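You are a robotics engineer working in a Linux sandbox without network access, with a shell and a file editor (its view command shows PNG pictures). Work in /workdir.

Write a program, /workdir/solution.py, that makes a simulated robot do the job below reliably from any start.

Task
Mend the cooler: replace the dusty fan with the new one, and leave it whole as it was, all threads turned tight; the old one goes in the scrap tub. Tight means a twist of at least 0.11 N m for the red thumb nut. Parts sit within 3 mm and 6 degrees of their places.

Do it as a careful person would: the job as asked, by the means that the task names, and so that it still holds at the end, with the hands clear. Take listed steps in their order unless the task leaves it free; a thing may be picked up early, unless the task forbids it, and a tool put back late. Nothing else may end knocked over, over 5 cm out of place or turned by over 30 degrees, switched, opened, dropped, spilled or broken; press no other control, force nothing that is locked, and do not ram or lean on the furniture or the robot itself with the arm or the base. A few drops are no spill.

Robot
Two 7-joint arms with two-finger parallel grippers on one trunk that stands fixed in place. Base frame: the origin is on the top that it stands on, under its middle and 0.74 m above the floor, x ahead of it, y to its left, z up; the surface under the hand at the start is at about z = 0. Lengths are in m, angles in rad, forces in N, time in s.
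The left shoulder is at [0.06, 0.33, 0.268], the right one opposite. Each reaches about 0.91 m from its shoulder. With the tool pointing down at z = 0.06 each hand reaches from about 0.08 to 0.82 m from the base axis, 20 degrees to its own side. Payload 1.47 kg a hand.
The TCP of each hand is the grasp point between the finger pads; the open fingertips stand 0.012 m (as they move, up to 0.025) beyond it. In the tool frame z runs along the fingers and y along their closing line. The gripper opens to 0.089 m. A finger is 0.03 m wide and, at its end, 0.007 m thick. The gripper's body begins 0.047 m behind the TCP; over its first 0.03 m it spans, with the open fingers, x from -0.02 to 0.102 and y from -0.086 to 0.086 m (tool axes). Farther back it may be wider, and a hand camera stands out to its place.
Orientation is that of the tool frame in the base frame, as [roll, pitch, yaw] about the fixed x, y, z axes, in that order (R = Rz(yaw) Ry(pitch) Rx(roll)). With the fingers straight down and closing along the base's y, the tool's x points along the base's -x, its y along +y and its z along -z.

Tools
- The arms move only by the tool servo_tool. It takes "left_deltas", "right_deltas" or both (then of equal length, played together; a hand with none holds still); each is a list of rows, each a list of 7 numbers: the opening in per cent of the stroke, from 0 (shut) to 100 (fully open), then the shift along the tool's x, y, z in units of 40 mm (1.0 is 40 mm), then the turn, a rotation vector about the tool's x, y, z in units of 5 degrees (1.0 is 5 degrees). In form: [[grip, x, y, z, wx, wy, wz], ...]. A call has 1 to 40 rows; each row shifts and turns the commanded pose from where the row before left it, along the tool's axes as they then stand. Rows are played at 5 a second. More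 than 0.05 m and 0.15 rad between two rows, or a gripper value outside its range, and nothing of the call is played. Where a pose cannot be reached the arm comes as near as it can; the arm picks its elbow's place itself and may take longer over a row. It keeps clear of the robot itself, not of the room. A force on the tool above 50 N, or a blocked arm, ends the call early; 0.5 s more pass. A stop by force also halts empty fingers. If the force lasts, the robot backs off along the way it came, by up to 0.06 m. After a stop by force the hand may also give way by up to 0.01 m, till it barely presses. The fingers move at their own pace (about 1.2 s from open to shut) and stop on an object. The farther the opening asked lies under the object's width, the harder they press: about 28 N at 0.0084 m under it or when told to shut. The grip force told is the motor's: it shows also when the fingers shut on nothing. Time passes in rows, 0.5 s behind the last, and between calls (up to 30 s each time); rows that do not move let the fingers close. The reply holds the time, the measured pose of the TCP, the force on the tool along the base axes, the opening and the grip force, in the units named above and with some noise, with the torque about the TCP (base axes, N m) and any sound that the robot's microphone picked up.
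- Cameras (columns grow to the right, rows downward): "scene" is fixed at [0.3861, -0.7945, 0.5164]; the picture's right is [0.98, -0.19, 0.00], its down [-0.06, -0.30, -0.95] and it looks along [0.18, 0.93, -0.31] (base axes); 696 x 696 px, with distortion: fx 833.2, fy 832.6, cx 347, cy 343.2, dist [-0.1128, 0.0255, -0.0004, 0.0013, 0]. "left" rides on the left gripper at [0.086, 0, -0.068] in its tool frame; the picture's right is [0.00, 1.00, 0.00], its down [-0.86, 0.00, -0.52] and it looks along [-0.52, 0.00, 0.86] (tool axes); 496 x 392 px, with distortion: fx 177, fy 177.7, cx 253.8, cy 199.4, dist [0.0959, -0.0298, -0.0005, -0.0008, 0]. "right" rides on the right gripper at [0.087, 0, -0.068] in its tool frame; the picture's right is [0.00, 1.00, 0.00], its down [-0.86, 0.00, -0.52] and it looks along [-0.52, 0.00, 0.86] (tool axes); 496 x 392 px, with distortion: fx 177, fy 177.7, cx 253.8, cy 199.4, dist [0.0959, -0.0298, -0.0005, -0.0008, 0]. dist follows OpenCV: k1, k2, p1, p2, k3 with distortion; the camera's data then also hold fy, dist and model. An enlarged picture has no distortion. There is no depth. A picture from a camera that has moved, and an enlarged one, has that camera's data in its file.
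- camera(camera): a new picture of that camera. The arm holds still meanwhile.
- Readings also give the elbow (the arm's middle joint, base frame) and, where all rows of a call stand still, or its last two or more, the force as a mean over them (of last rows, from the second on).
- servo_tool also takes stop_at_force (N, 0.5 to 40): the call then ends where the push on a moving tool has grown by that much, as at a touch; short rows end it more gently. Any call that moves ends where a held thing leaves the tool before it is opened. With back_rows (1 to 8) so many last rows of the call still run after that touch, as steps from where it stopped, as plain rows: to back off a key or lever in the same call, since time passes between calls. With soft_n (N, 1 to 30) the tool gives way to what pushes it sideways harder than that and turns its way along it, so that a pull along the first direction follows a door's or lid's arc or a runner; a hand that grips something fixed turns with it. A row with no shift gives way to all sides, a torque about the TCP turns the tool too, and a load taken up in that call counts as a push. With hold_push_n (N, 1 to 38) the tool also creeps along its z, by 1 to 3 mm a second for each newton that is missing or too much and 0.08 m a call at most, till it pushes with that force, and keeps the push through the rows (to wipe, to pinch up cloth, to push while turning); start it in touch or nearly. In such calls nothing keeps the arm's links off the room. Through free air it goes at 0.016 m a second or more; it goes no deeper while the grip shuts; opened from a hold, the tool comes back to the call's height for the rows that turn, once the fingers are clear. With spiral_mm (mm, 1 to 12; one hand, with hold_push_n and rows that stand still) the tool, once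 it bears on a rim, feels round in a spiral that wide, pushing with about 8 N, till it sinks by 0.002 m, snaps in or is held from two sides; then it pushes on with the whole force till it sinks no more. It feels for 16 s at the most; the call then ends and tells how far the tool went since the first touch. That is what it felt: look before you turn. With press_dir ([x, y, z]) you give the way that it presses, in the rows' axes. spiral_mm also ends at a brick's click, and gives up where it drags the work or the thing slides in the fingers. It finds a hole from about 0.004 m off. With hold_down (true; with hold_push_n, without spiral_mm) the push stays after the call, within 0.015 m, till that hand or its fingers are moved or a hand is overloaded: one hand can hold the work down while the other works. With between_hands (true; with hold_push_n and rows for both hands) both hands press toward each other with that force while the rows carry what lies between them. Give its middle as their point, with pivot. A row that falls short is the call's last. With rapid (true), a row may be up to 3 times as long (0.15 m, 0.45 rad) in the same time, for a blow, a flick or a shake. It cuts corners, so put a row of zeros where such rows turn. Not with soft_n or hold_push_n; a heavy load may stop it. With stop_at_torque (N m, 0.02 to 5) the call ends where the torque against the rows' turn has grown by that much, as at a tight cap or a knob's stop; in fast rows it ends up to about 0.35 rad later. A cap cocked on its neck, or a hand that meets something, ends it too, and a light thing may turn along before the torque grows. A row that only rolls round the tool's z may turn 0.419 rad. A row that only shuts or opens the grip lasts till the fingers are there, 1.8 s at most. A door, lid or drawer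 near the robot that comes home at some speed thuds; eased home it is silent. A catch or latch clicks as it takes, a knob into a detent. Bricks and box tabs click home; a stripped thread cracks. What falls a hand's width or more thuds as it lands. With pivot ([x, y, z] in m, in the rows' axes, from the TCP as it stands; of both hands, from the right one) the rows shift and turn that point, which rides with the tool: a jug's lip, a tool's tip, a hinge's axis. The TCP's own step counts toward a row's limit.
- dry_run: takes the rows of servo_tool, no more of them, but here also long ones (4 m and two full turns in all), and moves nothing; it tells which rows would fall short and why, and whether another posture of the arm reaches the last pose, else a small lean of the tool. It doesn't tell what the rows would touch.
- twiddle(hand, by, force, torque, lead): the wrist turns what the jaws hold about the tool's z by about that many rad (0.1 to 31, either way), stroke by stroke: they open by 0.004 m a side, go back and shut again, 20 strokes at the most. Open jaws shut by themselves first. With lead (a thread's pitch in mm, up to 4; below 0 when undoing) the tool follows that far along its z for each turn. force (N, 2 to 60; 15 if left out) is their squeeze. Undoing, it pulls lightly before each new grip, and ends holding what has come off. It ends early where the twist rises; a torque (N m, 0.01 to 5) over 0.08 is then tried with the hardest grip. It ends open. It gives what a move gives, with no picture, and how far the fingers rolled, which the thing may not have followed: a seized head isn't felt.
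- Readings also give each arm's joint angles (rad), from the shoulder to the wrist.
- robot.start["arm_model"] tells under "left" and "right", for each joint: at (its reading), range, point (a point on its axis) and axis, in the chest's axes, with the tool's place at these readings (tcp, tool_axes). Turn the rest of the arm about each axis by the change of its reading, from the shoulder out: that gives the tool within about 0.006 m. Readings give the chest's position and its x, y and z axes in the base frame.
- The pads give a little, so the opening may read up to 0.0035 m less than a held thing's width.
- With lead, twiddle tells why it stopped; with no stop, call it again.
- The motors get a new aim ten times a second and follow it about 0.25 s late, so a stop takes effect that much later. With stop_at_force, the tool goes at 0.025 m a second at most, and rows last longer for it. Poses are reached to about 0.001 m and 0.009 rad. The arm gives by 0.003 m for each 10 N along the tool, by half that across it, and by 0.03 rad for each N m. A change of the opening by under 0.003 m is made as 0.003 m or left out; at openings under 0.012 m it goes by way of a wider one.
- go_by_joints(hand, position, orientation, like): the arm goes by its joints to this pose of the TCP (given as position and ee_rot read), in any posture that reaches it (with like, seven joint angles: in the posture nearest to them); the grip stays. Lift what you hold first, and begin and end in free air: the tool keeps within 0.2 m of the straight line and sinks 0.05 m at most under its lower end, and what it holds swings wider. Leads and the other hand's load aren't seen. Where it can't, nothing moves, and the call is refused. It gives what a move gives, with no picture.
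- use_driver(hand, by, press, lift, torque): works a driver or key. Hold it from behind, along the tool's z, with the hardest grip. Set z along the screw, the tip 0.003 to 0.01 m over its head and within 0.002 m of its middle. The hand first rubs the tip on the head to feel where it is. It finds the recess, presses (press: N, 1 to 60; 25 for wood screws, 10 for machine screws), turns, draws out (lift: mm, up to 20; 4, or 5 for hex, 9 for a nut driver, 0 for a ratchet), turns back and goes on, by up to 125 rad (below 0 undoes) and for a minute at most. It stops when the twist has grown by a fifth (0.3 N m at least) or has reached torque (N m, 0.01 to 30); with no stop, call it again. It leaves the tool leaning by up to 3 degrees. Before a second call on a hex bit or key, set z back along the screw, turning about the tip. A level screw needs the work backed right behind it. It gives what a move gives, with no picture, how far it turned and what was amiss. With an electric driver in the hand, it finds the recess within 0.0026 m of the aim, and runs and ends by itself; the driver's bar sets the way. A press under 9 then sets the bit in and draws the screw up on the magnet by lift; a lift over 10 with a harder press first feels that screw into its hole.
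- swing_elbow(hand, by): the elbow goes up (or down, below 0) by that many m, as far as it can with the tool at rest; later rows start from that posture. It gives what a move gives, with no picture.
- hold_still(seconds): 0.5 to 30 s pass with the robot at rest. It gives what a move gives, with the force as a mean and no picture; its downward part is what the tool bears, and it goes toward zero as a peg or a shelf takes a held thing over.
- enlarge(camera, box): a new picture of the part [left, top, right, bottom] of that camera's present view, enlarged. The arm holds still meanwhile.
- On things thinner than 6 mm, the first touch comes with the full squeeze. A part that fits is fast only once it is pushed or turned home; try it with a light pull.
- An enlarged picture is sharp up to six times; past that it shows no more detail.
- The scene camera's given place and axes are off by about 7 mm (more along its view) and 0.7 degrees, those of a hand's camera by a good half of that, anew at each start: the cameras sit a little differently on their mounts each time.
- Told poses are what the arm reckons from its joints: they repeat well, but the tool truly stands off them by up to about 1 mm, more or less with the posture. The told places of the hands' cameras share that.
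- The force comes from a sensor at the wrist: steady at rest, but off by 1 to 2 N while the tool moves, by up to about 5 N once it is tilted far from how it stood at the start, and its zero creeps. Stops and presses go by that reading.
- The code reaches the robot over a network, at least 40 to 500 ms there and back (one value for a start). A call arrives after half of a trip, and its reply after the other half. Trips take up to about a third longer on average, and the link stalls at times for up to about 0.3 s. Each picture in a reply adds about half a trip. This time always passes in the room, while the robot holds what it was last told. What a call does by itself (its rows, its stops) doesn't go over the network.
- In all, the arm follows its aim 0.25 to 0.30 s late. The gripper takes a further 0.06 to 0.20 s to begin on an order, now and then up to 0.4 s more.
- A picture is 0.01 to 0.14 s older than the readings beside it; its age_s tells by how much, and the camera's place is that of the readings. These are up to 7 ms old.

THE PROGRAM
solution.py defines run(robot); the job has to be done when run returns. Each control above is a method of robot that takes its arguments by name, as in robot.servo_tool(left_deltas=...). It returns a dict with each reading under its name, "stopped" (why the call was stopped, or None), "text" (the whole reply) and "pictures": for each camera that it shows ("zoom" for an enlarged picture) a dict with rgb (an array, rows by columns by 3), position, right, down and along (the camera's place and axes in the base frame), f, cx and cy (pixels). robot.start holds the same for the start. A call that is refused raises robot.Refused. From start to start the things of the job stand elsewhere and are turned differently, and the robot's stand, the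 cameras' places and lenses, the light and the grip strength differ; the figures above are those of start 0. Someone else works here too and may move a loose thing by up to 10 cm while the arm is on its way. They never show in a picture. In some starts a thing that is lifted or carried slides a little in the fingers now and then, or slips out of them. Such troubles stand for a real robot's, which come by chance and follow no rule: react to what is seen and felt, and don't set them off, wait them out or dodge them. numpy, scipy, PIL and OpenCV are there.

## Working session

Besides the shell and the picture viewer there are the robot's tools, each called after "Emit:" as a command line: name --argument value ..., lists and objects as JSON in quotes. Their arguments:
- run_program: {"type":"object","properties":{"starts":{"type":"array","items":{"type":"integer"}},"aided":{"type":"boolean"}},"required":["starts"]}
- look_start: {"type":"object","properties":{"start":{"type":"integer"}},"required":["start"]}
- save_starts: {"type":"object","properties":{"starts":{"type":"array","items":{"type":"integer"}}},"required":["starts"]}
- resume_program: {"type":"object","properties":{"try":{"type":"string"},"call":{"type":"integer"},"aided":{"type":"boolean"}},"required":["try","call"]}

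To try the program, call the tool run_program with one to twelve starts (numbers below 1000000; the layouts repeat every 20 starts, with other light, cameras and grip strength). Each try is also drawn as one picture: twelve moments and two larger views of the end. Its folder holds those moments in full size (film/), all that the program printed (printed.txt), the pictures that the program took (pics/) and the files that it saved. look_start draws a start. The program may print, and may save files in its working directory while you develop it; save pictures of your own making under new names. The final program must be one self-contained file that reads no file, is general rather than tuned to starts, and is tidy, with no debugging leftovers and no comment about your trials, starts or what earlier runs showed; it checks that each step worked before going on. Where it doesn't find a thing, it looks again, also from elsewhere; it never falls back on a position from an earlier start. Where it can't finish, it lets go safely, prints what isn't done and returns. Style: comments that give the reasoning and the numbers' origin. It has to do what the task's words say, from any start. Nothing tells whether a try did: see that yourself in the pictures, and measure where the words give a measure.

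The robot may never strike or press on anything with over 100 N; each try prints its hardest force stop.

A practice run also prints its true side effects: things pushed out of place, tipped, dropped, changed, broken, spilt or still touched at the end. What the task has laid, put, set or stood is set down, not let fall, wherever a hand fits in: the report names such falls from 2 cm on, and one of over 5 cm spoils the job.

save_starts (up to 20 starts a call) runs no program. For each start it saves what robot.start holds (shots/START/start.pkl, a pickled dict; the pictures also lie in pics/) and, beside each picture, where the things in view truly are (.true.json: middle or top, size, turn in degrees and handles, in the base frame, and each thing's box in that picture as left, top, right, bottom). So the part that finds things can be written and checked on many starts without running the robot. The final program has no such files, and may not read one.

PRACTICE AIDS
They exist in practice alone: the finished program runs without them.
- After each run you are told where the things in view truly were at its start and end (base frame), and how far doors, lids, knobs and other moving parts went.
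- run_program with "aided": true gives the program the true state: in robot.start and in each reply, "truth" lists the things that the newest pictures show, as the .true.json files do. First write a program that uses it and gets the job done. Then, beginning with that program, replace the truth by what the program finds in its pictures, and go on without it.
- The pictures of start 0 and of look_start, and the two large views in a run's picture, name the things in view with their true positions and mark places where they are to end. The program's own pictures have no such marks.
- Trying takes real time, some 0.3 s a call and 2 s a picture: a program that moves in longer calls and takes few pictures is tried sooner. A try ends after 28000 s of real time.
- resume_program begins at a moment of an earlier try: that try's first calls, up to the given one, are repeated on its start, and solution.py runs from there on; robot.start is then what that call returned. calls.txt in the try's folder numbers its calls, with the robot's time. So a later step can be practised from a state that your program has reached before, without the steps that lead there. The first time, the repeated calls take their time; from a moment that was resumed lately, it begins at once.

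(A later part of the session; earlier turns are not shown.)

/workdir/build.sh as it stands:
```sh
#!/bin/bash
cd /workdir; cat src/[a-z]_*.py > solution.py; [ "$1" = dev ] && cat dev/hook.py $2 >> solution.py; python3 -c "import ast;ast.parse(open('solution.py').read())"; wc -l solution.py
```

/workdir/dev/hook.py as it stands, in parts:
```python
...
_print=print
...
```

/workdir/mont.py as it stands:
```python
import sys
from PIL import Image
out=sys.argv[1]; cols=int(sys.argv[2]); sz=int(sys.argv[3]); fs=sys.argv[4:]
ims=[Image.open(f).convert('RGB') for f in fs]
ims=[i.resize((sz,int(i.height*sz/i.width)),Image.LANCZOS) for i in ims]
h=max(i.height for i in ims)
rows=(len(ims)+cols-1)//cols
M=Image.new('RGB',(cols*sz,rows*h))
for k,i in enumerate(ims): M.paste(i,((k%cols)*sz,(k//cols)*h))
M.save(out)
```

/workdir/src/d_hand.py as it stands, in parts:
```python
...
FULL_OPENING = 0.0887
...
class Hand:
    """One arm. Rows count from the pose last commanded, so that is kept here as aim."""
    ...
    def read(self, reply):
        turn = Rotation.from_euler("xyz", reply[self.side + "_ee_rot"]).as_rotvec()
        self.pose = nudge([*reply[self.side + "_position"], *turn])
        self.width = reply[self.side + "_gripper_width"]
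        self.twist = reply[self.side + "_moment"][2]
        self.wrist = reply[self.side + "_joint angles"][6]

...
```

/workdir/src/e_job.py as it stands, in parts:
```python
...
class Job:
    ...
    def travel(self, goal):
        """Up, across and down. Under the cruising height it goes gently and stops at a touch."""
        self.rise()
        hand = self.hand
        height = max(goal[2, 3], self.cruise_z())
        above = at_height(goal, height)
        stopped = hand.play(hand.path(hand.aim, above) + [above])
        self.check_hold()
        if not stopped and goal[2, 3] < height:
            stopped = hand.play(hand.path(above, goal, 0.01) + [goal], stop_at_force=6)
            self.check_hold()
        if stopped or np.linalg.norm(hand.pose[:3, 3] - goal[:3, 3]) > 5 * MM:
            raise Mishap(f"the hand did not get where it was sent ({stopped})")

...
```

```bash
cd /workdir; wc -l src/*; D=runs/015_start2; ls $D; grep -v '^  #' $D/log.txt | cut -c1-150 | head -150
```

```text
   94 src/a_geometry.py
  119 src/b_shapes.py
  206 src/c_vision.py
   98 src/d_hand.py
  599 src/e_job.py
 1116 total
calls.txt
film
film.png
log.txt
pics
printed.txt
solution.py
SURVEY 
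    see finger guard [0.82] (0.5188 0.2798 0.0928 y52.7 t0.0) ERR [ 1.8  3.8 -0.7] yaw -0.3 tilt 0
    see new fan []
    see scrap tub []
    see new fan [0.87] (0.4408 0.0942 0.0313 y8.2 t0.0) ERR [ 0.8  4.2 -2.2] yaw 0.2 tilt 0
    see scrap tub []
    see scrap tub [0.97, 0.65] (0.7063 0.4208 0.0341 y44.0 t0.0) ERR [ 1.3  2.8 -1.9] yaw -0.0 tilt 0
CALIBRATE
    see finger guard [0.88] (0.5178 0.2795 0.0922 y52.6 t0.5) ERR [ 0.7  3.6 -1.3] yaw -0.4 tilt 0
    see finger guard [0.88] (0.5178 0.2795 0.0922 y52.6 t0.4) ERR [ 0.7  3.6 -1.3] yaw -0.4 tilt 0
    see finger guard [0.89] (0.5178 0.2795 0.0922 y52.6 t0.4) ERR [ 0.7  3.6 -1.3] yaw -0.4 tilt 0
    see finger guard [0.86] (0.5180 0.2795 0.0922 y52.6 t0.3) ERR [ 1.   3.5 -1.3] yaw -0.4 tilt 0
    see finger guard [0.86] (0.5180 0.2795 0.0922 y52.6 t0.3) ERR [ 1.   3.5 -1.3] yaw -0.4 tilt 0
    see finger guard []
    see finger guard [0.86] (0.5222 0.2747 0.0922 y52.5 t0.3) ERR [ 5.2 -1.3 -1.3] yaw -0.5 tilt 0
    see finger guard [0.86] (0.5222 0.2747 0.0922 y52.5 t0.3) ERR [ 5.2 -1.3 -1.3] yaw -0.5 tilt 0
    see finger guard []
    see finger guard [0.86] (0.5181 0.2796 0.0924 y52.6 t0.4) ERR [ 1.1  3.6 -1.1] yaw -0.4 tilt 0
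    see finger guard [0.86] (0.5181 0.2796 0.0924 y52.6 t0.3) ERR [ 1.1  3.6 -1.1] yaw -0.4 tilt 0
    see finger guard []
    see finger guard [0.88] (0.5131 0.2753 0.0920 y52.6 t0.2) ERR [-3.9 -0.7 -1.5] yaw -0.4 tilt 0
    see finger guard [0.88] (0.5131 0.2753 0.0920 y52.6 t0.2) ERR [-3.9 -0.7 -1.5] yaw -0.4 tilt 0
    see finger guard []
   -> [ 3.8234 -0.665  -2.7542  0.197  -0.0022 -0.165 ]
SEE_COOLER
    see finger guard [0.87] (0.5177 0.2751 0.0940 y52.8 t0.0) ERR [ 0.7 -0.9  0.5] yaw -0.2 tilt 0
   -> (0.5179 0.2751 0.0530 y52.8 t0.0)
    see first thumb nut [0.89] (0.5224 0.2399 0.1053 y52.8 t0.0) ERR [ 0.4 -1.1 -0.3] yaw 0.0 tilt 0
    see second thumb nut [0.86] (0.5129 0.3102 0.1053 y52.8 t0.0) ERR [-0.1 -0.8 -0.3] yaw 0.0 tilt 0
PARK first thumb nut
GRASP first thumb nut
SEE_COOLER
    see finger guard [0.87] (0.5178 0.2751 0.0941 y52.7 t0.0) ERR [ 0.8 -0.9  0.6] yaw -0.3 tilt 0
   -> (0.5179 0.2751 0.0530 y52.8 t0.0)
    see first thumb nut [0.72] (0.5226 0.2401 0.1053 y52.8 t0.0) ERR [ 0.6 -0.9 -0.3] yaw 0.0 tilt 0
UNDO first thumb nut
SEE_HELD
    see first thumb nut [0.73] (0.5992 0.2186 0.1232 y-36.9 t0.7) ERR [-0.8 -0.4 -1.5] yaw 0.0 tilt 1
   -> (True, array([-0.4, -0.1, -0.6,  0. ,  0.7, -0. ]))
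SET_DOWN 
PARK second thumb nut
GRASP second thumb nut
SEE_COOLER
    see finger guard [0.9] (0.5177 0.2746 0.0939 y52.6 t0.0) ERR [ 0.7 -1.4  0.4] yaw -0.4 tilt 0
   -> (0.5179 0.2747 0.0530 y52.6 t0.0)
    see second thumb nut [0.76] (0.5132 0.3100 0.1053 y52.6 t0.0) ERR [ 0.2 -1.  -0.3] yaw 0.0 tilt 0
UNDO second thumb nut
SEE_HELD
    see second thumb nut [0.65] (0.5561 0.1597 0.1227 y-57.9 t1.6) ERR [ 0.  -1.1  0. ] yaw 0.0 tilt 1
    see second thumb nut [0.86] (0.5533 0.1643 0.1182 y-57.9 t0.3) ERR [-2.7  3.3 -4.4] yaw 0.0 tilt 1
   -> (True, array([-6. ,  0. , -5.5, -0. ,  0. ,  0. ]))
SET_DOWN 
PARK finger guard
GRASP finger guard
SEE_COOLER
    see finger guard [0.94] (0.5172 0.2750 0.0940 y53.1 t0.0) ERR [ 0.2 -1.  -0.5] yaw 0.1 tilt 0
   -> (0.5172 0.2750 0.0530 y53.1 t0.0)
    see finger guard [0.95] (0.5172 0.2751 0.0940 y53.1 t0.0) ERR [ 0.2 -0.9 -0.5] yaw 0.1 tilt 0
SEE_HELD
    see finger guard [0.93] (0.3709 0.1999 0.1184 y-127.0 t0.4) ERR [-0.1 -0.1 -0.1] yaw -0.0 tilt 0
   -> (True, array([-1. ,  0.1, -0.6,  0. ,  0.3,  0.1]))
SET_DOWN 
PARK dust filter
GRASP dust filter
SEE_COOLER
    see dust filter [0.74] (0.5172 0.2749 0.0869 y53.1 t0.0) ERR [ 0.2 -1.1 -0.6] yaw 0.1 tilt 0
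   -> (0.5172 0.2749 0.0530 y53.1 t0.0)
    see dust filter [0.85] (0.5173 0.2748 0.0870 y53.1 t0.0) ERR [ 0.3 -1.2 -0.5] yaw 0.1 tilt 0
SEE_HELD
    see dust filter [0.85] (0.5640 0.4484 0.1203 y-37.1 t0.2) ERR [ 0.  -0.6 -0.2] yaw -0.1 tilt 0
   -> (True, array([-0.6,  0. , -0. ,  0.1,  0.1,  0.2]))
SET_DOWN 
SCRAP dusty fan
GRASP dusty fan
SEE_COOLER
    see dusty fan [0.88] (0.5171 0.2746 0.0780 y53.0 t0.0) ERR [ 0.1 -1.4 -0.5] yaw -0.0 tilt 0
   -> (0.5172 0.2747 0.0530 y53.1 t0.0)
    see dusty fan [0.77] (0.5171 0.2747 0.0781 y53.0 t0.0) ERR [ 0.1 -1.3 -0.4] yaw -0.0 tilt 0
    see scrap tub [0.71, 0.63] (0.7054 0.4166 0.0359 y44.2 t0.0) ERR [ 0.4 -1.4 -0.1] yaw 0.2 tilt 0
SEE_HELD
    see dusty fan [0.7] (0.6591 0.4695 0.1472 y-46.1 t0.1) ERR [ 1.1 -0.5 -0.3] yaw -0.1 tilt 0
    see dusty fan []
    see dusty fan []
    see dusty fan []
    see dusty fan []
    see dusty fan []
    see dusty fan []
    see dusty fan []
   -> (True, array([-0.2, -0.2,  0.4,  0. ,  0.2,  0.1]))
SET_DOWN 
FIT new fan
GRASP new fan
    see new fan [0.88] (0.4404 0.0891 0.0329 y8.4 t0.0) ERR [ 0.4 -0.9 -0.6] yaw 0.4 tilt 0
SEE_COOLER 
    see cooler [0.82, 0.76, 0.73] (0.5171 0.2749 0.0529 y53.1 t0.0) 
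   -> (0.5171 0.2749 0.0530 y53.1 t0.0)
SEE_HELD
    see new fan [0.71] (0.5181 0.2749 0.1327 y-37.0 t0.1) ERR [ 0.1 -0.1  0.2] yaw -0.0 tilt 0
    see new fan [0.57] (0.5169 0.2753 0.1314 y-37.1 t0.8) ERR [-1.2  0.4 -1.1] yaw -0.1 tilt 0
    see new fan []
    see new fan []
    see new fan []
    see new fan []
    see new fan []
    see new fan []
   -> (True, array([-0. ,  0.2, -0.4,  0.3,  0.1,  0.1]))
SEE_COOLER
    see new fan [0.91] (0.5176 0.2745 0.0780 y53.0 t0.0) ERR [ 0.6 -0.5 -0.5] yaw 0.0 tilt 0
   -> (0.5172 0.2750 0.0530 y53.1 t0.0)
FIT dust filter
GRASP dust filter
    see dust filter [0.85] (0.5645 0.4472 0.0170 y-37.0 t0.0) ERR [ 0.5 -0.8 -0.5] yaw -0.0 tilt 0
SEE_COOLER 
    see new fan [0.91] (0.5175 0.2745 0.0780 y53.0 t0.0) ERR [ 0.5 -0.5 -0.5] yaw 0.0 tilt 0
   -> (0.5172 0.2749 0.0530 y53.1 t0.0)
SEE_HELD
    see dust filter [0.86] (0.5175 0.2737 0.1170 y-37.1 t0.2) ERR [ 0.5 -1.3 -0.5] yaw -0.1 tilt 0
   -> (True, array([ 0.7, -0.2, -0. , -0. , -0.1,  0. ]))
PRINT Trying again: the dust filter did not slide down the studs.
FIT dust filter
SEE_COOLER 
    see new fan [0.92] (0.5177 0.2744 0.0780 y53.1 t0.0) ERR [ 0.7 -0.6 -0.5] yaw 0.1 tilt 0
   -> (0.5174 0.2748 0.0530 y53.0 t0.0)
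SEE_HELD
    see dust filter [0.87] (0.5177 0.2749 0.1176 y-36.7 t0.4) ERR [ 0.7 -1.1  0.1] yaw 0.3 tilt 1
   -> (True, array([ 1. , -0.2,  0.3, -0. , -0.2,  0. ]))
SEE_COOLER
    see dust filter [0.76] (0.5172 0.2752 0.0868 y53.4 t0.0) ERR [ 0.2 -0.8 -0.7] yaw 0.4 tilt 0
   -> (0.5171 0.2749 0.0530 y53.0 t0.0)
FIT finger guard
GRASP finger guard
    see finger guard [0.98] (0.3700 0.1986 0.0149 y-127.0 t0.0) ERR [ 0.  -0.4 -0.6] yaw -0.0 tilt 0
SEE_COOLER 
    see dust filter [0.74] (0.5176 0.2752 0.0869 y53.4 t0.0) ERR [ 0.6 -0.8 -0.6] yaw 0.4 tilt 0
   -> (0.5174 0.2749 0.0530 y53.1 t0.0)
SEE_HELD
    see finger guard [0.88] (0.5171 0.2757 0.1157 y-36.8 t0.3) ERR [ 0.1 -0.3  0.2] yaw 0.2 tilt 0
   -> (True, array([-0.4,  0.1, -0.2,  0. ,  0.2, -0. ]))
PRINT Trying again: the finger guard did not slide down the studs.
FIT finger guard
SEE_COOLER 
    see dust filter [0.72] (0.5173 0.2751 0.0870 y53.3 t0.0) ERR [ 0.3 -0.9 -0.5] yaw 0.3 tilt 0
   -> (0.5172 0.2748 0.0530 y53.1 t0.0)
SEE_HELD
    see finger guard [0.89] (0.5172 0.2746 0.1158 y-36.8 t0.1) ERR [ 0.2 -0.4  0.3] yaw 0.2 tilt 0
   -> (True, array([-0.4, -0.3, -0.1,  0. ,  0.1, -0. ]))
PRINT Trying again: the finger guard did not slide down the studs.
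FIT finger guard
SEE_COOLER 
    see dust filter [0.79] (0.5176 0.2750 0.0870 y53.4 t0.0) ERR [ 0.6 -1.  -0.5] yaw 0.4 tilt 0
```

```bash
cd /workdir; D=runs/015_start2; awk '/^FIT dust filter/{f=1} f' $D/log.txt | grep -v "see \|SEE_\|enlarge" | sed 's/servo //; s/stop_at_force/saf/' | cut -c1-200 | head -120
```

```text
FIT dust filter
GRASP dust filter
  #161 t516 n7  p=[0.5643, 0.447, 0.1289] r=[179.7   0.1 -37.1] F=[-0.1, 0.2, -0.1] Mz=-0.02 w=0.0749 g=0.0 j7=-0.867 
  #162 t520 n9 {'saf': 6} p=[0.5638, 0.4466, 0.0567] r=[179.7   0.1 -37.1] F=[0.0, 0.2, -0.1] Mz=-0.01 w=0.0749 g=0.1 j7=-0.86 
  #164 t521 n2  p=[0.5638, 0.4466, 0.0568] r=[179.7   0.1 -37.1] F=[-0.1, 0.1, 0.0] Mz=-0.01 w=0.0749 g=0.1 j7=-0.86 
  #165 t522 n2  p=[0.5652, 0.4475, 0.0578] r=[179.7   0.1 -37.1] F=[0.0, 0.0, 0.1] Mz=-0.01 w=0.0749 g=0.0 j7=-0.862 
  #166 t523 n2  p=[0.5642, 0.4465, 0.058] r=[-179.6   -0.2  -37.1] F=[0.2, 0.4, 0.1] Mz=-0.01 w=0.0749 g=0.1 j7=-0.855 
  #167 t525 n6 {'saf': 6} p=[0.5639, 0.4466, 0.0315] r=[-179.7   -0.1  -37.1] F=[0.1, 0.2, -0.1] Mz=-0.01 w=0.0749 g=0.0 j7=-0.852 
  #168 t526 n2  p=[0.5639, 0.4465, 0.0317] r=[-179.6   -0.2  -37.1] F=[0.1, 0.2, -0.1] Mz=-0.01 w=0.0749 g=0.0 j7=-0.852 
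  #169 t527 n2  p=[0.5652, 0.4474, 0.0315] r=[179.9  -0.4 -36.6] F=[0.0, 0.4, -0.1] Mz=-0.01 w=0.0749 g=0.1 j7=-0.857 
  #170 t528 n2  p=[0.5641, 0.4475, 0.0316] r=[-179.9    0.3  -37.1] F=[0.2, 0.0, -0.3] Mz=-0.01 w=0.0749 g=0.1 j7=-0.85 
  #171 t530 n1  p=[0.5642, 0.4475, 0.0316] r=[-179.9    0.3  -37.1] F=[0.1, -0.1, 0.0] Mz=-0.01 w=0.0599 g=16.6 j7=-0.85 
  #172 t532 n7  p=[0.5643, 0.4468, 0.1365] r=[-179.9    0.3  -37.1] F=[0.1, 0.3, -0.3] Mz=-0.01 w=0.0599 g=16.4 j7=-0.859 
  #173 t534 n7  p=[0.4624, 0.315, 0.1463] r=[-179.9    0.3  -37.1] F=[0.1, 0.1, -0.1] Mz=-0.01 w=0.0599 g=16.5 j7=-0.623 
   -> (0.5172 0.2749 0.0530 y53.1 t0.0)
  #175 t536 n4  p=[0.5172, 0.275, 0.1361] r=[-179.9    0.3  -37.1] F=[0.0, 0.2, -0.2] Mz=-0.01 w=0.0599 g=16.8 j7=-0.504 
  #176 t537 n2 {'saf': 6} p=[0.5171, 0.2742, 0.1317] r=[-179.9    0.3  -37.1] F=[0.0, 0.1, -0.3] Mz=-0.01 w=0.0599 g=16.5 j7=-0.499 
   -> (True, array([ 0.7, -0.2, -0. , -0. , -0.1,  0. ]))
  #178 t539 n2  p=[0.5165, 0.275, 0.1263] r=[-179.9    0.3  -37.1] F=[-0.1, 0.1, -0.1] Mz=0.0 w=0.0599 g=16.1 j7=-0.501 
  #179 t540 n2  p=[0.516, 0.2751, 0.1251] r=[-179.9    0.3  -37.1] F=[0.1, 0.1, 0.0] Mz=-0.01 w=0.0599 g=16.5 j7=-0.499 
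  #180 t541 n2  p=[0.5173, 0.2761, 0.1261] r=[-179.9    0.3  -37.1] F=[0.1, 0.2, -0.1] Mz=-0.01 w=0.0599 g=16.5 j7=-0.503 
  #181 t542 n15 {'saf': 8} p=[0.5169, 0.2756, 0.1201] r=[-179.9    0.3  -37.1] F=[-0.8, -0.4, 0.3] Mz=0.01 w=0.0599 g=16.2 j7=-0.497 stopped in row 6 (left hand): the force on the tool changed by as m
PRINT Trying again: the dust filter did not slide down the studs.
FIT dust filter
  #182 t544 n2  p=[0.5174, 0.2759, 0.1358] r=[-179.9    0.3  -37.1] F=[-0.1, 0.2, -0.4] Mz=-0.01 w=0.0599 g=16.7 j7=-0.506 
  #183 t545 n4  p=[0.4622, 0.3158, 0.1454] r=[179.9  -0.2 -36.7] F=[0.1, 0.2, 0.0] Mz=0.0 w=0.0599 g=16.9 j7=-0.628 
   -> (0.5174 0.2748 0.0530 y53.0 t0.0)
  #185 t547 n4  p=[0.5168, 0.2754, 0.1356] r=[179.9  -0.2 -36.8] F=[-0.2, 0.2, -0.3] Mz=-0.01 w=0.0599 g=16.4 j7=-0.51 
  #186 t548 n2 {'saf': 6} p=[0.517, 0.2757, 0.132] r=[179.9  -0.2 -36.7] F=[-0.2, 0.2, -0.2] Mz=-0.01 w=0.0599 g=16.4 j7=-0.508 
   -> (True, array([ 1. , -0.2,  0.3, -0. , -0.2,  0. ]))
  #188 t549 n2  p=[0.5167, 0.2756, 0.1255] r=[179.9  -0.3 -36.7] F=[0.2, 0.0, -0.2] Mz=0.0 w=0.0599 g=16.6 j7=-0.506 
  #189 t553 n14 {'saf': 8} p=[0.5163, 0.2758, 0.1016] r=[-179.9    0.1  -36.7] F=[-0.4, 0.0, 0.7] Mz=0.0 w=0.0599 g=16.0 j7=-0.487 stopped in row 14 (left hand): the force on the tool changed by as mu
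  #190 t554 n1  p=[0.5163, 0.2758, 0.1015] r=[-179.9    0.1  -36.7] F=[-0.1, 0.0, 0.1] Mz=-0.01 w=0.0697 g=0.1 j7=-0.487 
  #191 t555 n2  p=[0.5167, 0.2756, 0.1308] r=[-179.9    0.   -36.7] F=[-0.2, 0.1, 0.0] Mz=-0.01 w=0.0697 g=0.1 j7=-0.499 
  #192 t556 n4  p=[0.4634, 0.3155, 0.1408] r=[-179.9    0.   -36.7] F=[0.0, 0.1, -0.1] Mz=-0.01 w=0.0697 g=0.1 j7=-0.616 
   -> (0.5171 0.2749 0.0530 y53.0 t0.0)
FIT finger guard
GRASP finger guard
  #194 t560 n14  p=[0.3703, 0.1991, 0.1307] r=[ 179.8    0.  -126.9] F=[-0.2, 0.1, 0.0] Mz=0.0 w=0.0749 g=0.1 j7=-1.871 
  #195 t564 n9 {'saf': 6} p=[0.3699, 0.1981, 0.0558] r=[ 179.8   -0.1 -126.9] F=[0.2, 0.1, -0.3] Mz=0.0 w=0.0749 g=0.1 j7=-1.836 
  #197 t565 n2  p=[0.37, 0.198, 0.056] r=[ 179.9   -0.1 -126.9] F=[0.2, 0.1, -0.3] Mz=0.0 w=0.0749 g=0.0 j7=-1.836 
  #198 t566 n2  p=[0.3703, 0.1992, 0.0558] r=[ 179.9   -0.1 -126.8] F=[0.2, -0.1, -0.1] Mz=0.0 w=0.0749 g=0.0 j7=-1.838 
  #199 t567 n2  p=[0.37, 0.1983, 0.0563] r=[-179.7    0.2 -127.4] F=[0.2, 0.1, -0.1] Mz=0.0 w=0.0749 g=0.1 j7=-1.841 
  #200 t569 n6 {'saf': 6} p=[0.3705, 0.198, 0.0315] r=[-179.7    0.2 -127.3] F=[0.1, 0.3, -0.1] Mz=0.0 w=0.0749 g=0.1 j7=-1.817 
  #201 t570 n2  p=[0.3704, 0.198, 0.0317] r=[-179.7    0.2 -127.3] F=[0.0, 0.3, -0.1] Mz=0.0 w=0.0749 g=0.1 j7=-1.817 
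  #202 t571 n2  p=[0.3698, 0.1991, 0.0306] r=[ 179.8   -0.1 -127.3] F=[-0.1, 0.1, 0.0] Mz=0.0 w=0.0749 g=0.0 j7=-1.822 
  #203 t572 n2  p=[0.3705, 0.198, 0.031] r=[ 179.9   -0.1 -126.9] F=[0.0, 0.2, -0.2] Mz=0.0 w=0.0749 g=0.1 j7=-1.812 
  #204 t574 n1  p=[0.3706, 0.1982, 0.0313] r=[-179.9    0.  -126.8] F=[-0.1, 0.1, -0.1] Mz=-0.01 w=0.0599 g=17.0 j7=-1.81 
  #205 t576 n7  p=[0.37, 0.1984, 0.1358] r=[-179.9    0.1 -126.8] F=[0.2, 0.1, 0.0] Mz=-0.01 w=0.0599 g=16.6 j7=-1.866 
  #206 t580 n14  p=[0.4626, 0.3161, 0.1457] r=[179.7  -0.1 -36.8] F=[0.0, 0.0, -0.2] Mz=0.0 w=0.0599 g=17.1 j7=-0.627 
   -> (0.5174 0.2749 0.0530 y53.1 t0.0)
  #208 t581 n4  p=[0.5176, 0.2754, 0.1363] r=[179.7  -0.1 -36.9] F=[0.0, 0.2, -0.2] Mz=-0.01 w=0.0599 g=17.3 j7=-0.517 
  #209 t582 n2 {'saf': 6} p=[0.5174, 0.2754, 0.1321] r=[179.7  -0.1 -36.8] F=[-0.2, -0.1, -0.2] Mz=0.0 w=0.0599 g=17.2 j7=-0.515 
   -> (True, array([-0.4,  0.1, -0.2,  0. ,  0.2, -0. ]))
  #211 t584 n2  p=[0.5172, 0.2753, 0.1265] r=[179.9  -0.5 -36.8] F=[0.1, 0.2, -0.1] Mz=0.0 w=0.0599 g=15.6 j7=-0.515 
  #212 t585 n2  p=[0.5173, 0.2744, 0.1256] r=[179.9  -0.5 -36.9] F=[-0.2, 0.0, -0.3] Mz=0.0 w=0.0599 g=16.7 j7=-0.511 
  #213 t586 n2  p=[0.5184, 0.2741, 0.1256] r=[179.7  -0.1 -36.9] F=[0.0, 0.1, 0.0] Mz=0.0 w=0.0599 g=17.0 j7=-0.51 
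  #214 t588 n10 {'saf': 8} p=[0.5179, 0.2745, 0.1189] r=[179.9   0.  -36.9] F=[0.1, 0.1, -0.3] Mz=0.0 w=0.0599 g=16.9 j7=-0.504 stopped in row 7 (left hand): the force on the tool changed by as much a
PRINT Trying again: the finger guard did not slide down the studs.
FIT finger guard
  #215 t589 n2  p=[0.5181, 0.2744, 0.1361] r=[179.9   0.  -36.9] F=[0.1, 0.1, -0.2] Mz=-0.01 w=0.0599 g=17.0 j7=-0.51 
  #216 t590 n4  p=[0.4631, 0.3152, 0.1458] r=[179.9   0.  -36.8] F=[-0.1, 0.1, -0.3] Mz=0.0 w=0.0599 g=16.5 j7=-0.621 
   -> (0.5172 0.2748 0.0530 y53.1 t0.0)
  #218 t592 n4  p=[0.5177, 0.2743, 0.1354] r=[-180.    -0.2  -36.8] F=[-0.2, 0.0, -0.2] Mz=0.0 w=0.0599 g=17.2 j7=-0.508 
  #219 t593 n2 {'saf': 6} p=[0.5176, 0.2746, 0.1321] r=[-180.    -0.2  -36.8] F=[0.0, 0.1, -0.2] Mz=0.0 w=0.0599 g=17.2 j7=-0.508 
   -> (True, array([-0.4, -0.3, -0.1,  0. ,  0.1, -0. ]))
  #221 t594 n2  p=[0.5174, 0.2747, 0.1256] r=[-180.    -0.2  -36.8] F=[0.1, -0.1, -0.1] Mz=0.0 w=0.0599 g=16.9 j7=-0.506 
  #222 t596 n10 {'saf': 8} p=[0.5177, 0.2749, 0.1196] r=[-180.    -0.2  -36.8] F=[-0.6, 0.0, 0.0] Mz=-0.02 w=0.0599 g=16.4 j7=-0.506 stopped in row 7 (left hand): the force on the tool changed by as m
PRINT Trying again: the finger guard did not slide down the studs.
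FIT finger guard
  #223 t597 n2  p=[0.5173, 0.2752, 0.1355] r=[-180.    -0.2  -36.8] F=[0.2, 0.0, -0.1] Mz=0.0 w=0.0599 g=17.2 j7=-0.51 
  #224 t598 n4  p=[0.4627, 0.3157, 0.1452] r=[179.9   0.2 -36.8] F=[0.1, 0.1, -0.4] Mz=0.0 w=0.0599 g=16.7 j7=-0.618 
   -> (0.5174 0.2747 0.0530 y53.0 t0.0)
  #226 t600 n4  p=[0.518, 0.2747, 0.1352] r=[179.9   0.2 -36.9] F=[0.0, -0.2, -0.2] Mz=0.0 w=0.0599 g=16.8 j7=-0.506 
  #227 t601 n2 {'saf': 6} p=[0.5183, 0.2744, 0.1315] r=[179.9   0.2 -36.8] F=[0.1, 0.0, -0.4] Mz=0.0 w=0.0599 g=16.6 j7=-0.504 
   -> (True, array([-0.4,  0.1, -0.2,  0. ,  0.1, -0. ]))
  #229 t602 n2  p=[0.5175, 0.2748, 0.1253] r=[179.9   0.2 -36.8] F=[0.0, 0.0, -0.3] Mz=0.0 w=0.0599 g=16.7 j7=-0.503 
  #230 t604 n2  p=[0.5173, 0.2748, 0.1252] r=[-179.9   -0.2  -36.8] F=[0.2, 0.0, -0.1] Mz=-0.01 w=0.0599 g=17.1 j7=-0.504 
  #231 t604 n2  p=[0.5181, 0.2733, 0.1262] r=[-179.9   -0.2  -36.8] F=[0.0, -0.1, -0.2] Mz=0.0 w=0.0599 g=16.3 j7=-0.503 
  #232 t606 n10 {'saf': 8} p=[0.5181, 0.2737, 0.1204] r=[-179.9   -0.2  -36.8] F=[-0.6, 0.4, 0.3] Mz=0.01 w=0.0599 g=16.7 j7=-0.499 stopped in row 6 (left hand): the force on the tool changed by as mu
PRINT Trying again: the finger guard did not slide down the studs.
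FIT finger guard
  #233 t607 n2  p=[0.5175, 0.2736, 0.1352] r=[-179.9   -0.2  -36.8] F=[-0.3, -0.2, -0.1] Mz=-0.01 w=0.0599 g=17.0 j7=-0.506 
  #234 t609 n4  p=[0.4631, 0.3156, 0.1452] r=[180.    0.1 -37.3] F=[-0.1, 0.0, 0.0] Mz=0.0 w=0.0599 g=17.2 j7=-0.627 
   -> (0.5172 0.2749 0.0530 y53.1 t0.0)
  #236 t611 n4  p=[0.5175, 0.2747, 0.1347] r=[180.    0.1 -37.4] F=[-0.1, -0.1, -0.1] Mz=0.0 w=0.0599 g=16.2 j7=-0.515 
  #237 t612 n2 {'saf': 6} p=[0.5179, 0.2746, 0.1309] r=[180.    0.1 -37.3] F=[0.1, -0.1, -0.1] Mz=0.0 w=0.0599 g=16.5 j7=-0.513 
   -> (True, array([-0.3,  0. ,  0. ,  0. ,  0.1, -0. ]))
  #239 t613 n2  p=[0.5173, 0.2747, 0.1252] r=[180.    0.1 -37.3] F=[-0.1, 0.1, -0.1] Mz=-0.01 w=0.0599 g=16.7 j7=-0.511 
  #240 t614 n2  p=[0.5181, 0.2754, 0.1249] r=[179.8  -0.6 -36.8] F=[-0.1, 0.0, -0.2] Mz=0.0 w=0.0599 g=16.7 j7=-0.518 
  #241 t615 n2  p=[0.518, 0.2742, 0.1248] r=[-180.     0.1  -36.8] F=[-0.1, -0.1, 0.0] Mz=-0.01 w=0.0599 g=16.3 j7=-0.503 
  #242 t618 n10 {'saf': 8} p=[0.5178, 0.2743, 0.1104] r=[-180.     0.1  -36.8] F=[-0.2, 0.0, 0.4] Mz=-0.01 w=0.0599 g=16.5 j7=-0.496 stopped in row 10 (left hand): the force on the tool changed by as 
  #243 t619 n1  p=[0.5178, 0.2743, 0.1104] r=[-180.     0.1  -36.8] F=[0.0, -0.1, 0.0] Mz=-0.01 w=0.0697 g=0.1 j7=-0.497 
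  #244 t620 n2  p=[0.5167, 0.2744, 0.13] r=[-179.9    0.   -36.8] F=[-0.2, -0.2, -0.1] Mz=-0.01 w=0.0697 g=0.1 j7=-0.504 
  #245 t622 n4  p=[0.4621, 0.3164, 0.1399] r=[-179.9   -0.2  -37.3] F=[-0.2, 0.1, 0.0] Mz=-0.01 w=0.0697 g=0.1 j7=-0.628 
   -> (0.5172 0.2748 0.0530 y53.0 t0.0)
SCREW_ON first thumb nut 
GRASP first thumb nut
  #247 t624 n7  p=[0.5994, 0.218, 0.1307] r=[-179.9   -0.1  -37.3] F=[0.0, 0.2, -0.2] Mz=-0.01 w=0.0337 g=0.1 j7=-0.391 
  #248 t628 n8 {'saf': 6} p=[0.5989, 0.2182, 0.0639] r=[-179.9   -0.1  -37.3] F=[0.1, 0.0, 0.0] Mz=0.0 w=0.0337 g=0.1 j7=-0.372 
  #250 t629 n2  p=[0.6005, 0.2181, 0.0642] r=[-179.9   -0.2  -37.3] F=[0.1, 0.1, 0.1] Mz=-0.01 w=0.0337 g=0.1 j7=-0.372 
  #251 t631 n6 {'saf': 6} p=[0.5998, 0.2179, 0.0363] r=[-179.9   -0.1  -37.3] F=[0.1, 0.0, 0.0] Mz=-0.01 w=0.0337 g=0.1 j7=-0.363 
  #252 t632 n2  p=[0.6, 0.218, 0.0367] r=[-179.9   -0.1  -37.3] F=[0.2, 0.0, 0.0] Mz=-0.01 w=0.0337 g=0.0 j7=-0.363 
  #253 t633 n2  p=[0.6011, 0.2177, 0.0376] r=[-179.9   -0.2  -37.3] F=[-0.3, 0.0, 0.0] Mz=-0.01 w=0.0337 g=0.0 j7=-0.363 
  #254 t634 n2  p=[0.6008, 0.2177, 0.0376] r=[179.9   0.3 -37.3] F=[-0.1, 0.1, -0.2] Mz=-0.01 w=0.0337 g=0.0 j7=-0.365 
  #255 t636 n1  p=[0.6007, 0.2176, 0.0374] r=[179.9   0.3 -37.3] F=[0.0, 0.1, -0.1] Mz=-0.01 w=0.0187 g=16.5 j7=-0.365 
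  #256 t638 n7  p=[0.6005, 0.2179, 0.1417] r=[179.8   0.3 -37.3] F=[-0.1, 0.0, -0.2] Mz=-0.01 w=0.0187 g=16.0 j7=-0.394 
  #257 t642 n19  p=[0.5173, 0.2067, 0.1532] r=[-179.9    0.1   89.6] F=[0.1, 0.1, -0.1] Mz=-0.01 w=0.0187 g=16.4 j7=1.822 
   -> (0.5169 0.2752 0.0530 y53.0 t0.0)
  #259 t644 n3  p=[0.5223, 0.2409, 0.1424] r=[-179.9    0.1   89.6] F=[0.1, 0.1, -0.1] Mz=-0.01 w=0.0187 g=15.7 j7=1.745 
  #260 t645 n2 {'saf': 6} p=[0.5218, 0.2404, 0.1392] r=[-179.9    0.1   89.6] F=[-0.1, -0.1, -0.1] Mz=0.0 w=0.0187 g=15.8 j7=1.745 
   -> (False, array([0., 0., 0., 0., 0., 0.]))
PARK first thumb nut
  #262 t646 n1  p=[0.5218, 0.2407, 0.1431] r=[-179.9    0.1   89.6] F=[0.1, 0.1, 0.1] Mz=-0.01 w=0.0187 g=16.1 j7=1.747 
  #263 t650 n18  p=[0.5994, 0.218, 0.1428] r=[180.   0. -30.] F=[0.0, -0.1, -0.1] Mz=-0.01 w=0.0187 g=16.1 j7=-0.272 
  #264 camera {'camera': 'left'}
   -> (True, array([-3.2, -0. , -2.7, -0. , -2.4, -0. ]))
SET_DOWN 
  #266 t651 n1  p=[0.5994, 0.2179, 0.1451] r=[180.   0. -30.] F=[0.0, 0.0, -0.3] Mz=-0.02 w=0.0187 g=16.1 j7=-0.272 
  #267 t652 n2  p=[0.6028, 0.2162, 0.1459] r=[180.    2.6 -30.4] F=[-0.1, 0.0, -0.2] Mz=-0.01 w=0.0187 g=16.2 j7=-0.264 
```

```bash
cd /workdir; D=runs/015_start2; grep -n "^ *\(181\|214\|222\|232\)\b" $D/calls.txt | cut -c1-160; awk '/#267/{f=1} f' $D/log.txt | grep -v "SEE_\|enlarge\|\[\]" | sed 's/servo //; s/stop_at_force/saf/' | cut -c1-150 | sed -n 20,50p
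cat > dev/x1.py <<'E'
def run(robot):
    h=Hand(robot,'left'); h.opening=0.055
    def st(tag,r=None): _print(tag,h.pose[:3,3],r)
    st('start')
    r=robot.servo_tool(left_deltas=[[h.opening/FULL_OPENING*100,0,0,0,0,0,0]]*2,hold_push_n=5,spiral_mm=2); h.read(r); h.aim=h.pose
    st('spiral',(r['time_s']-robot.start['time_s'],r['stopped'],r['left_contact_force'],[x for x in r['text'].split('\n') if not x.startswith(('left','right','chest','time','stopped'))]))
    for t in robot.camera(camera='scene')['truth']:
        if t['name'] in ('dummy load','white finger guard','blue dust filter'): _print(t['name'],t['centre'],t['tilt'],t['yaw'])
E
./build.sh dev dev/x1.py
```

```text
181:181 542.5 s servo_tool
214:214 587.5 s servo_tool
222:222 595.9 s servo_tool
232:232 606.4 s servo_tool
  #283 t680 n1  p=[0.601, 0.2169, 0.0375] r=[179.8   0.4 -30.8] F=[0.1, -0.1, 0.3] Mz=-0.01 w=0.0184 g=15.6 j7=-0.262 
  #284 t682 n7  p=[0.602, 0.2171, 0.1417] r=[179.8   0.4 -30.8] F=[-0.2, 0.0, -0.3] Mz=-0.01 w=0.0184 g=16.1 j7=-0.286 
  #285 t686 n18  p=[0.5172, 0.2081, 0.1528] r=[-179.7    0.1   89.4] F=[-0.2, 0.0, -0.1] Mz=-0.01 w=0.0184 g=17.0 j7=1.815 
    see finger guard [0.92] (0.5173 0.2747 0.0939 y53.2 t0.0) ERR [ 0.3 -0.3 -0.6] yaw 0.2 tilt 0
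   -> (0.5168 0.2751 0.0530 y53.0 t0.0)
  #287 t688 n3  p=[0.5218, 0.2406, 0.1425] r=[-179.7   -0.3   89.8] F=[0.0, 0.0, 0.0] Mz=-0.01 w=0.0184 g=16.5 j7=1.758 
  #288 t689 n2 {'saf': 6} p=[0.5217, 0.2403, 0.1385] r=[-179.8   -0.3   89.8] F=[-0.1, 0.0, 0.2] Mz=-0.01 w=0.0184 g=16.0 j7=1.758 
    see first thumb nut [0.56] (0.5220 0.2430 0.1154 y89.8 t0.8) ERR [ 1.   0.9 -5.3] yaw 0.0 tilt 1
    see first thumb nut [0.55] (0.5220 0.2433 0.1159 y89.8 t1.9) ERR [ 1.   1.1 -4.8] yaw 0.0 tilt 1
   -> (True, array([ 2.6, -0.4, -5. ,  0. ,  1. , -0. ]))
  #290 t690 n2  p=[0.5216, 0.2376, 0.1377] r=[-179.9   -1.3   89.7] F=[0.0, -0.2, 0.1] Mz=-0.01 w=0.0184 g=15.5 j7=1.785 
  #291 t691 n2  p=[0.5216, 0.2368, 0.1364] r=[-179.8   -0.8   89.8] F=[-0.1, -0.2, 0.0] Mz=-0.01 w=0.0184 g=16.3 j7=1.775 
  #292 t692 n2  p=[0.5216, 0.237, 0.1365] r=[-179.9   -1.3   89.8] F=[0.0, 0.1, 0.2] Mz=-0.01 w=0.0184 g=16.0 j7=1.785 
  #293 t695 n9 {'saf': 3} p=[0.5213, 0.2371, 0.1288] r=[-179.9   -1.3   89.8] F=[0.0, 0.0, -0.1] Mz=-0.02 w=0.0187 g=16.4 j7=1.785 
PRINT Trying again: the first thumb nut missed its stud.
SCREW_ON first thumb nut 
  #294 t696 n2  p=[0.5216, 0.2372, 0.1466] r=[-180.    -1.3   89.8] F=[0.0, 0.1, -0.1] Mz=-0.01 w=0.0187 g=16.6 j7=1.785 
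  #295 t697 n3  p=[0.5169, 0.2072, 0.1563] r=[-179.8   -0.1   90.3] F=[0.0, 0.1, 0.1] Mz=-0.01 w=0.0187 g=16.6 j7=1.836 
    see finger guard [0.95] (0.5164 0.2738 0.0940 y52.7 t0.0) ERR [ 0.4 -1.2 -0.5] yaw -0.3 tilt 0
   -> (0.5167 0.2743 0.0530 y52.7 t0.0)
  #297 t698 n3  p=[0.521, 0.2367, 0.1464] r=[-179.9   -1.1   89.7] F=[0.1, 0.0, 0.0] Mz=0.0 w=0.0187 g=15.7 j7=1.782 
  #298 t699 n2 {'saf': 6} p=[0.5208, 0.2366, 0.143] r=[-179.9   -1.1   89.7] F=[-0.1, -0.1, 0.0] Mz=-0.01 w=0.0187 g=16.8 j7=1.784 
    see first thumb nut [0.57] (0.5209 0.2402 0.1192 y89.7 t0.4) ERR [-0.1  1.2 -5.4] yaw 0.0 tilt 2
    see first thumb nut [0.58] (0.5208 0.2388 0.1175 y89.7 t1.6) ERR [-0.2 -0.4 -7.2] yaw 0.0 tilt 2
   -> (True, array([ 1.7, -0. , -7.4,  0. ,  2.6, -0. ]))
  #300 t701 n2  p=[0.5211, 0.2365, 0.1385] r=[179.9  -2.8  89.8] F=[-0.1, 0.1, 0.0] Mz=-0.01 w=0.0187 g=16.3 j7=1.82 
  #301 t703 n9 {'saf': 3} p=[0.5218, 0.2369, 0.13] r=[179.9  -2.8  89.8] F=[-0.2, 0.0, -0.1] Mz=-0.01 w=0.0187 g=16.0 j7=1.82 
PRINT Trying again: the first thumb nut missed its stud.
SCREW_ON first thumb nut 
  #302 t704 n2  p=[0.521, 0.2371, 0.1486] r=[179.9  -2.8  89.8] F=[-0.4, -0.1, 0.1] Mz=-0.01 w=0.0187 g=16.0 j7=1.819 
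  #303 t705 n3  p=[0.5168, 0.2065, 0.1587] r=[-180.    -0.2   89.9] F=[-0.1, -0.1, 0.0] Mz=-0.01 w=0.0187 g=16.0 j7=1.836 
1175 solution.py
```

Emit:
resume_program --try "015_start2" --call 181 --aided true

```text
start 2: the program ran to its end; ended at 547 s after 2 calls; force stops 0; side effects: load filter is still touched; picture: runs/016_start2/film.png
truly, at the start (base frame, m): dummy load middle [0.52, 0.274, 0.053], turned 53.0 degrees; new fan middle [0.44, 0.09, 0.021], turned -172.0 degrees; blue dust filter middle [0.517, 0.276, 0.082], turned 53.0 degrees; white finger guard middle [0.517, 0.276, 0.09], turned 53.0 degrees; red thumb nut middle [0.522, 0.241, 0.1], turned 53.0 degrees; red thumb nut middle [0.513, 0.311, 0.1], turned 53.0 degrees; dusty fan middle [0.517, 0.276, 0.066], turned 53.0 degrees; scrap tub top [0.705, 0.418, 0.012], turned 44.0 degrees; cooler leaflet middle [0.328, 0.517, 0.133], turned 50.0 degrees; cooler project board middle [0.544, 0.289, 0.004], turned 44.0 degrees
truly, at the end (base frame, m): dummy load middle [0.519, 0.274, 0.053], turned 53.0 degrees; new fan middle [0.517, 0.275, 0.066], turned -127.0 degrees; blue dust filter middle [0.517, 0.276, 0.083], turned 53.0 degrees; white finger guard middle [0.37, 0.199, 0.012], turned -37.0 degrees; red thumb nut middle [0.601, 0.219, 0.014], turned -128.0 degrees; red thumb nut middle [0.559, 0.156, 0.014], turned -149.0 degrees; dusty fan middle [0.705, 0.417, 0.025], turned 44.0 degrees; scrap tub top [0.705, 0.418, 0.012], turned 44.0 degrees; cooler project board middle [0.544, 0.289, 0.004], turned 44.0 degrees; scrap tub middle [0.705, 0.418, 0.022], turned 44.0 degrees; cooler leaflet middle [0.328, 0.517, 0.133], turned 50.0 degrees
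start [0.517  0.2757 0.1201] None
spiral [0.5168 0.2757 0.1014] (4.399999999999977, 'stopped in row 2 (left hand): it sank and bears again, or is held from two sides; the commanded pose is now the measured one', [-0.3, 0.3, 0.7], ['the left tool went since the first touch: [-0.0005, 0.0002, -0.0186]'])
dummy load [0.519, 0.274, 0.053] 0 53.0
blue dust filter [0.517, 0.276, 0.083] 0 53.0
white finger guard [0.37, 0.199, 0.012] 0 -37.0
```

```bash
cd /workdir; D=runs/015_start2; ls $D/pics | grep png | tr '\n' ' ' | cut -c1-1500; grep -A1 "SEE_HELD" $D/log.txt | grep enlarge | cut -c1-80 | tr '\n' ' '
```

```text
000_left.png 000_right.png 000_scene.png 008_left.png 010_zoom.png 011_zoom.png 012_zoom.png 015_zoom.png 018_zoom.png 020_zoom.png 023_zoom.png 025_zoom.png 028_zoom.png 030_zoom.png 032_zoom.png 048_left.png 049_zoom.png 057_zoom.png 059_zoom.png 074_left.png 075_zoom.png 084_zoom.png 087_zoom.png 100_left.png 101_zoom.png 108_zoom.png 112_zoom.png 124_left.png 125_zoom.png 133_zoom.png 136_zoom.png 149_zoom.png 150_zoom.png 158_zoom.png 169_zoom.png 172_zoom.png 181_zoom.png 184_zoom.png 195_zoom.png 198_zoom.png 206_zoom.png 209_zoom.png 215_zoom.png 218_zoom.png 230_zoom.png 233_zoom.png 240_zoom.png 243_zoom.png 249_zoom.png 252_zoom.png 259_zoom.png 262_zoom.png 270_zoom.png 273_zoom.png 283_zoom.png 286_zoom.png 289_left.png 290_zoom.png 301_zoom.png 312_zoom.png 315_zoom.png 322_zoom.png 326_zoom.png 331_zoom.png 334_zoom.png 337_left.png 338_zoom.png 344_zoom.png 347_zoom.png 355_zoom.png 358_zoom.png 
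  #39 enlarge {'camera': 'left', 'box': [211, 217, 283, 268]}   #61 enlarge {'camera': 'left', 'box': [211, 217, 283, 268]}   #85 enlarge {'camera': 'left', 'box': [169, 189, 323, 289]}   #108 enlarge {'camera': 'left', 'box': [167, 190, 324, 291]}   #131 enlarge {'camera': 'left', 'box': [163, 195, 328, 298]}   #152 enlarge {'camera': 'left', 'box': [163, 195, 328, 298]}   #177 enlarge {'camera': 'left', 'box': [167, 190, 324, 291]}   #187 enlarge {'camera': 'left', 'box': [167, 189, 325, 290]}   #210 enlarge {'camera': 'left', 'box': [169, 189, 323, 289]}   #220 enlarge {'camera': 'left', 'box': [169, 189, 323, 289]}   #228 enlarge {'camera': 'left', 'box': [169, 189, 324, 289]}   #238 enlarge {'camera': 'left', 'box': [169, 189, 323, 289]}   #261 enlarge {'camera': 'left', 'box': [211, 217, 283, 268]}   #265 enlarge {'camera': 'left', 'box': [211, 217, 283, 268]}   #289 enlarge {'camera': 'left', 'box': [211, 217, 283, 268]}   #299 enlarge {'camera': 'left', 'box': [212, 208, 283, 260]}   #307 enlarge {'camera': 'left', 'box': [213, 207, 282, 259]}   #311 enlarge {'camera': 'left', 'box': [213, 207, 282, 259]}   #320 enlarge {'camera': 'left', 'box': [213, 218, 280, 266]}   #330 enlarge {'camera': 'left', 'box': [212, 207, 282, 260]} 
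```

```bash
cd /workdir; D=runs/015_start2/pics; python3 mont.py view/a.png 3 496 $D/049_zoom.png $D/075_zoom.png $D/286_zoom.png $D/315_zoom.png $D/032_zoom.png $D/273_zoom.png
```

```text
(no output)
```

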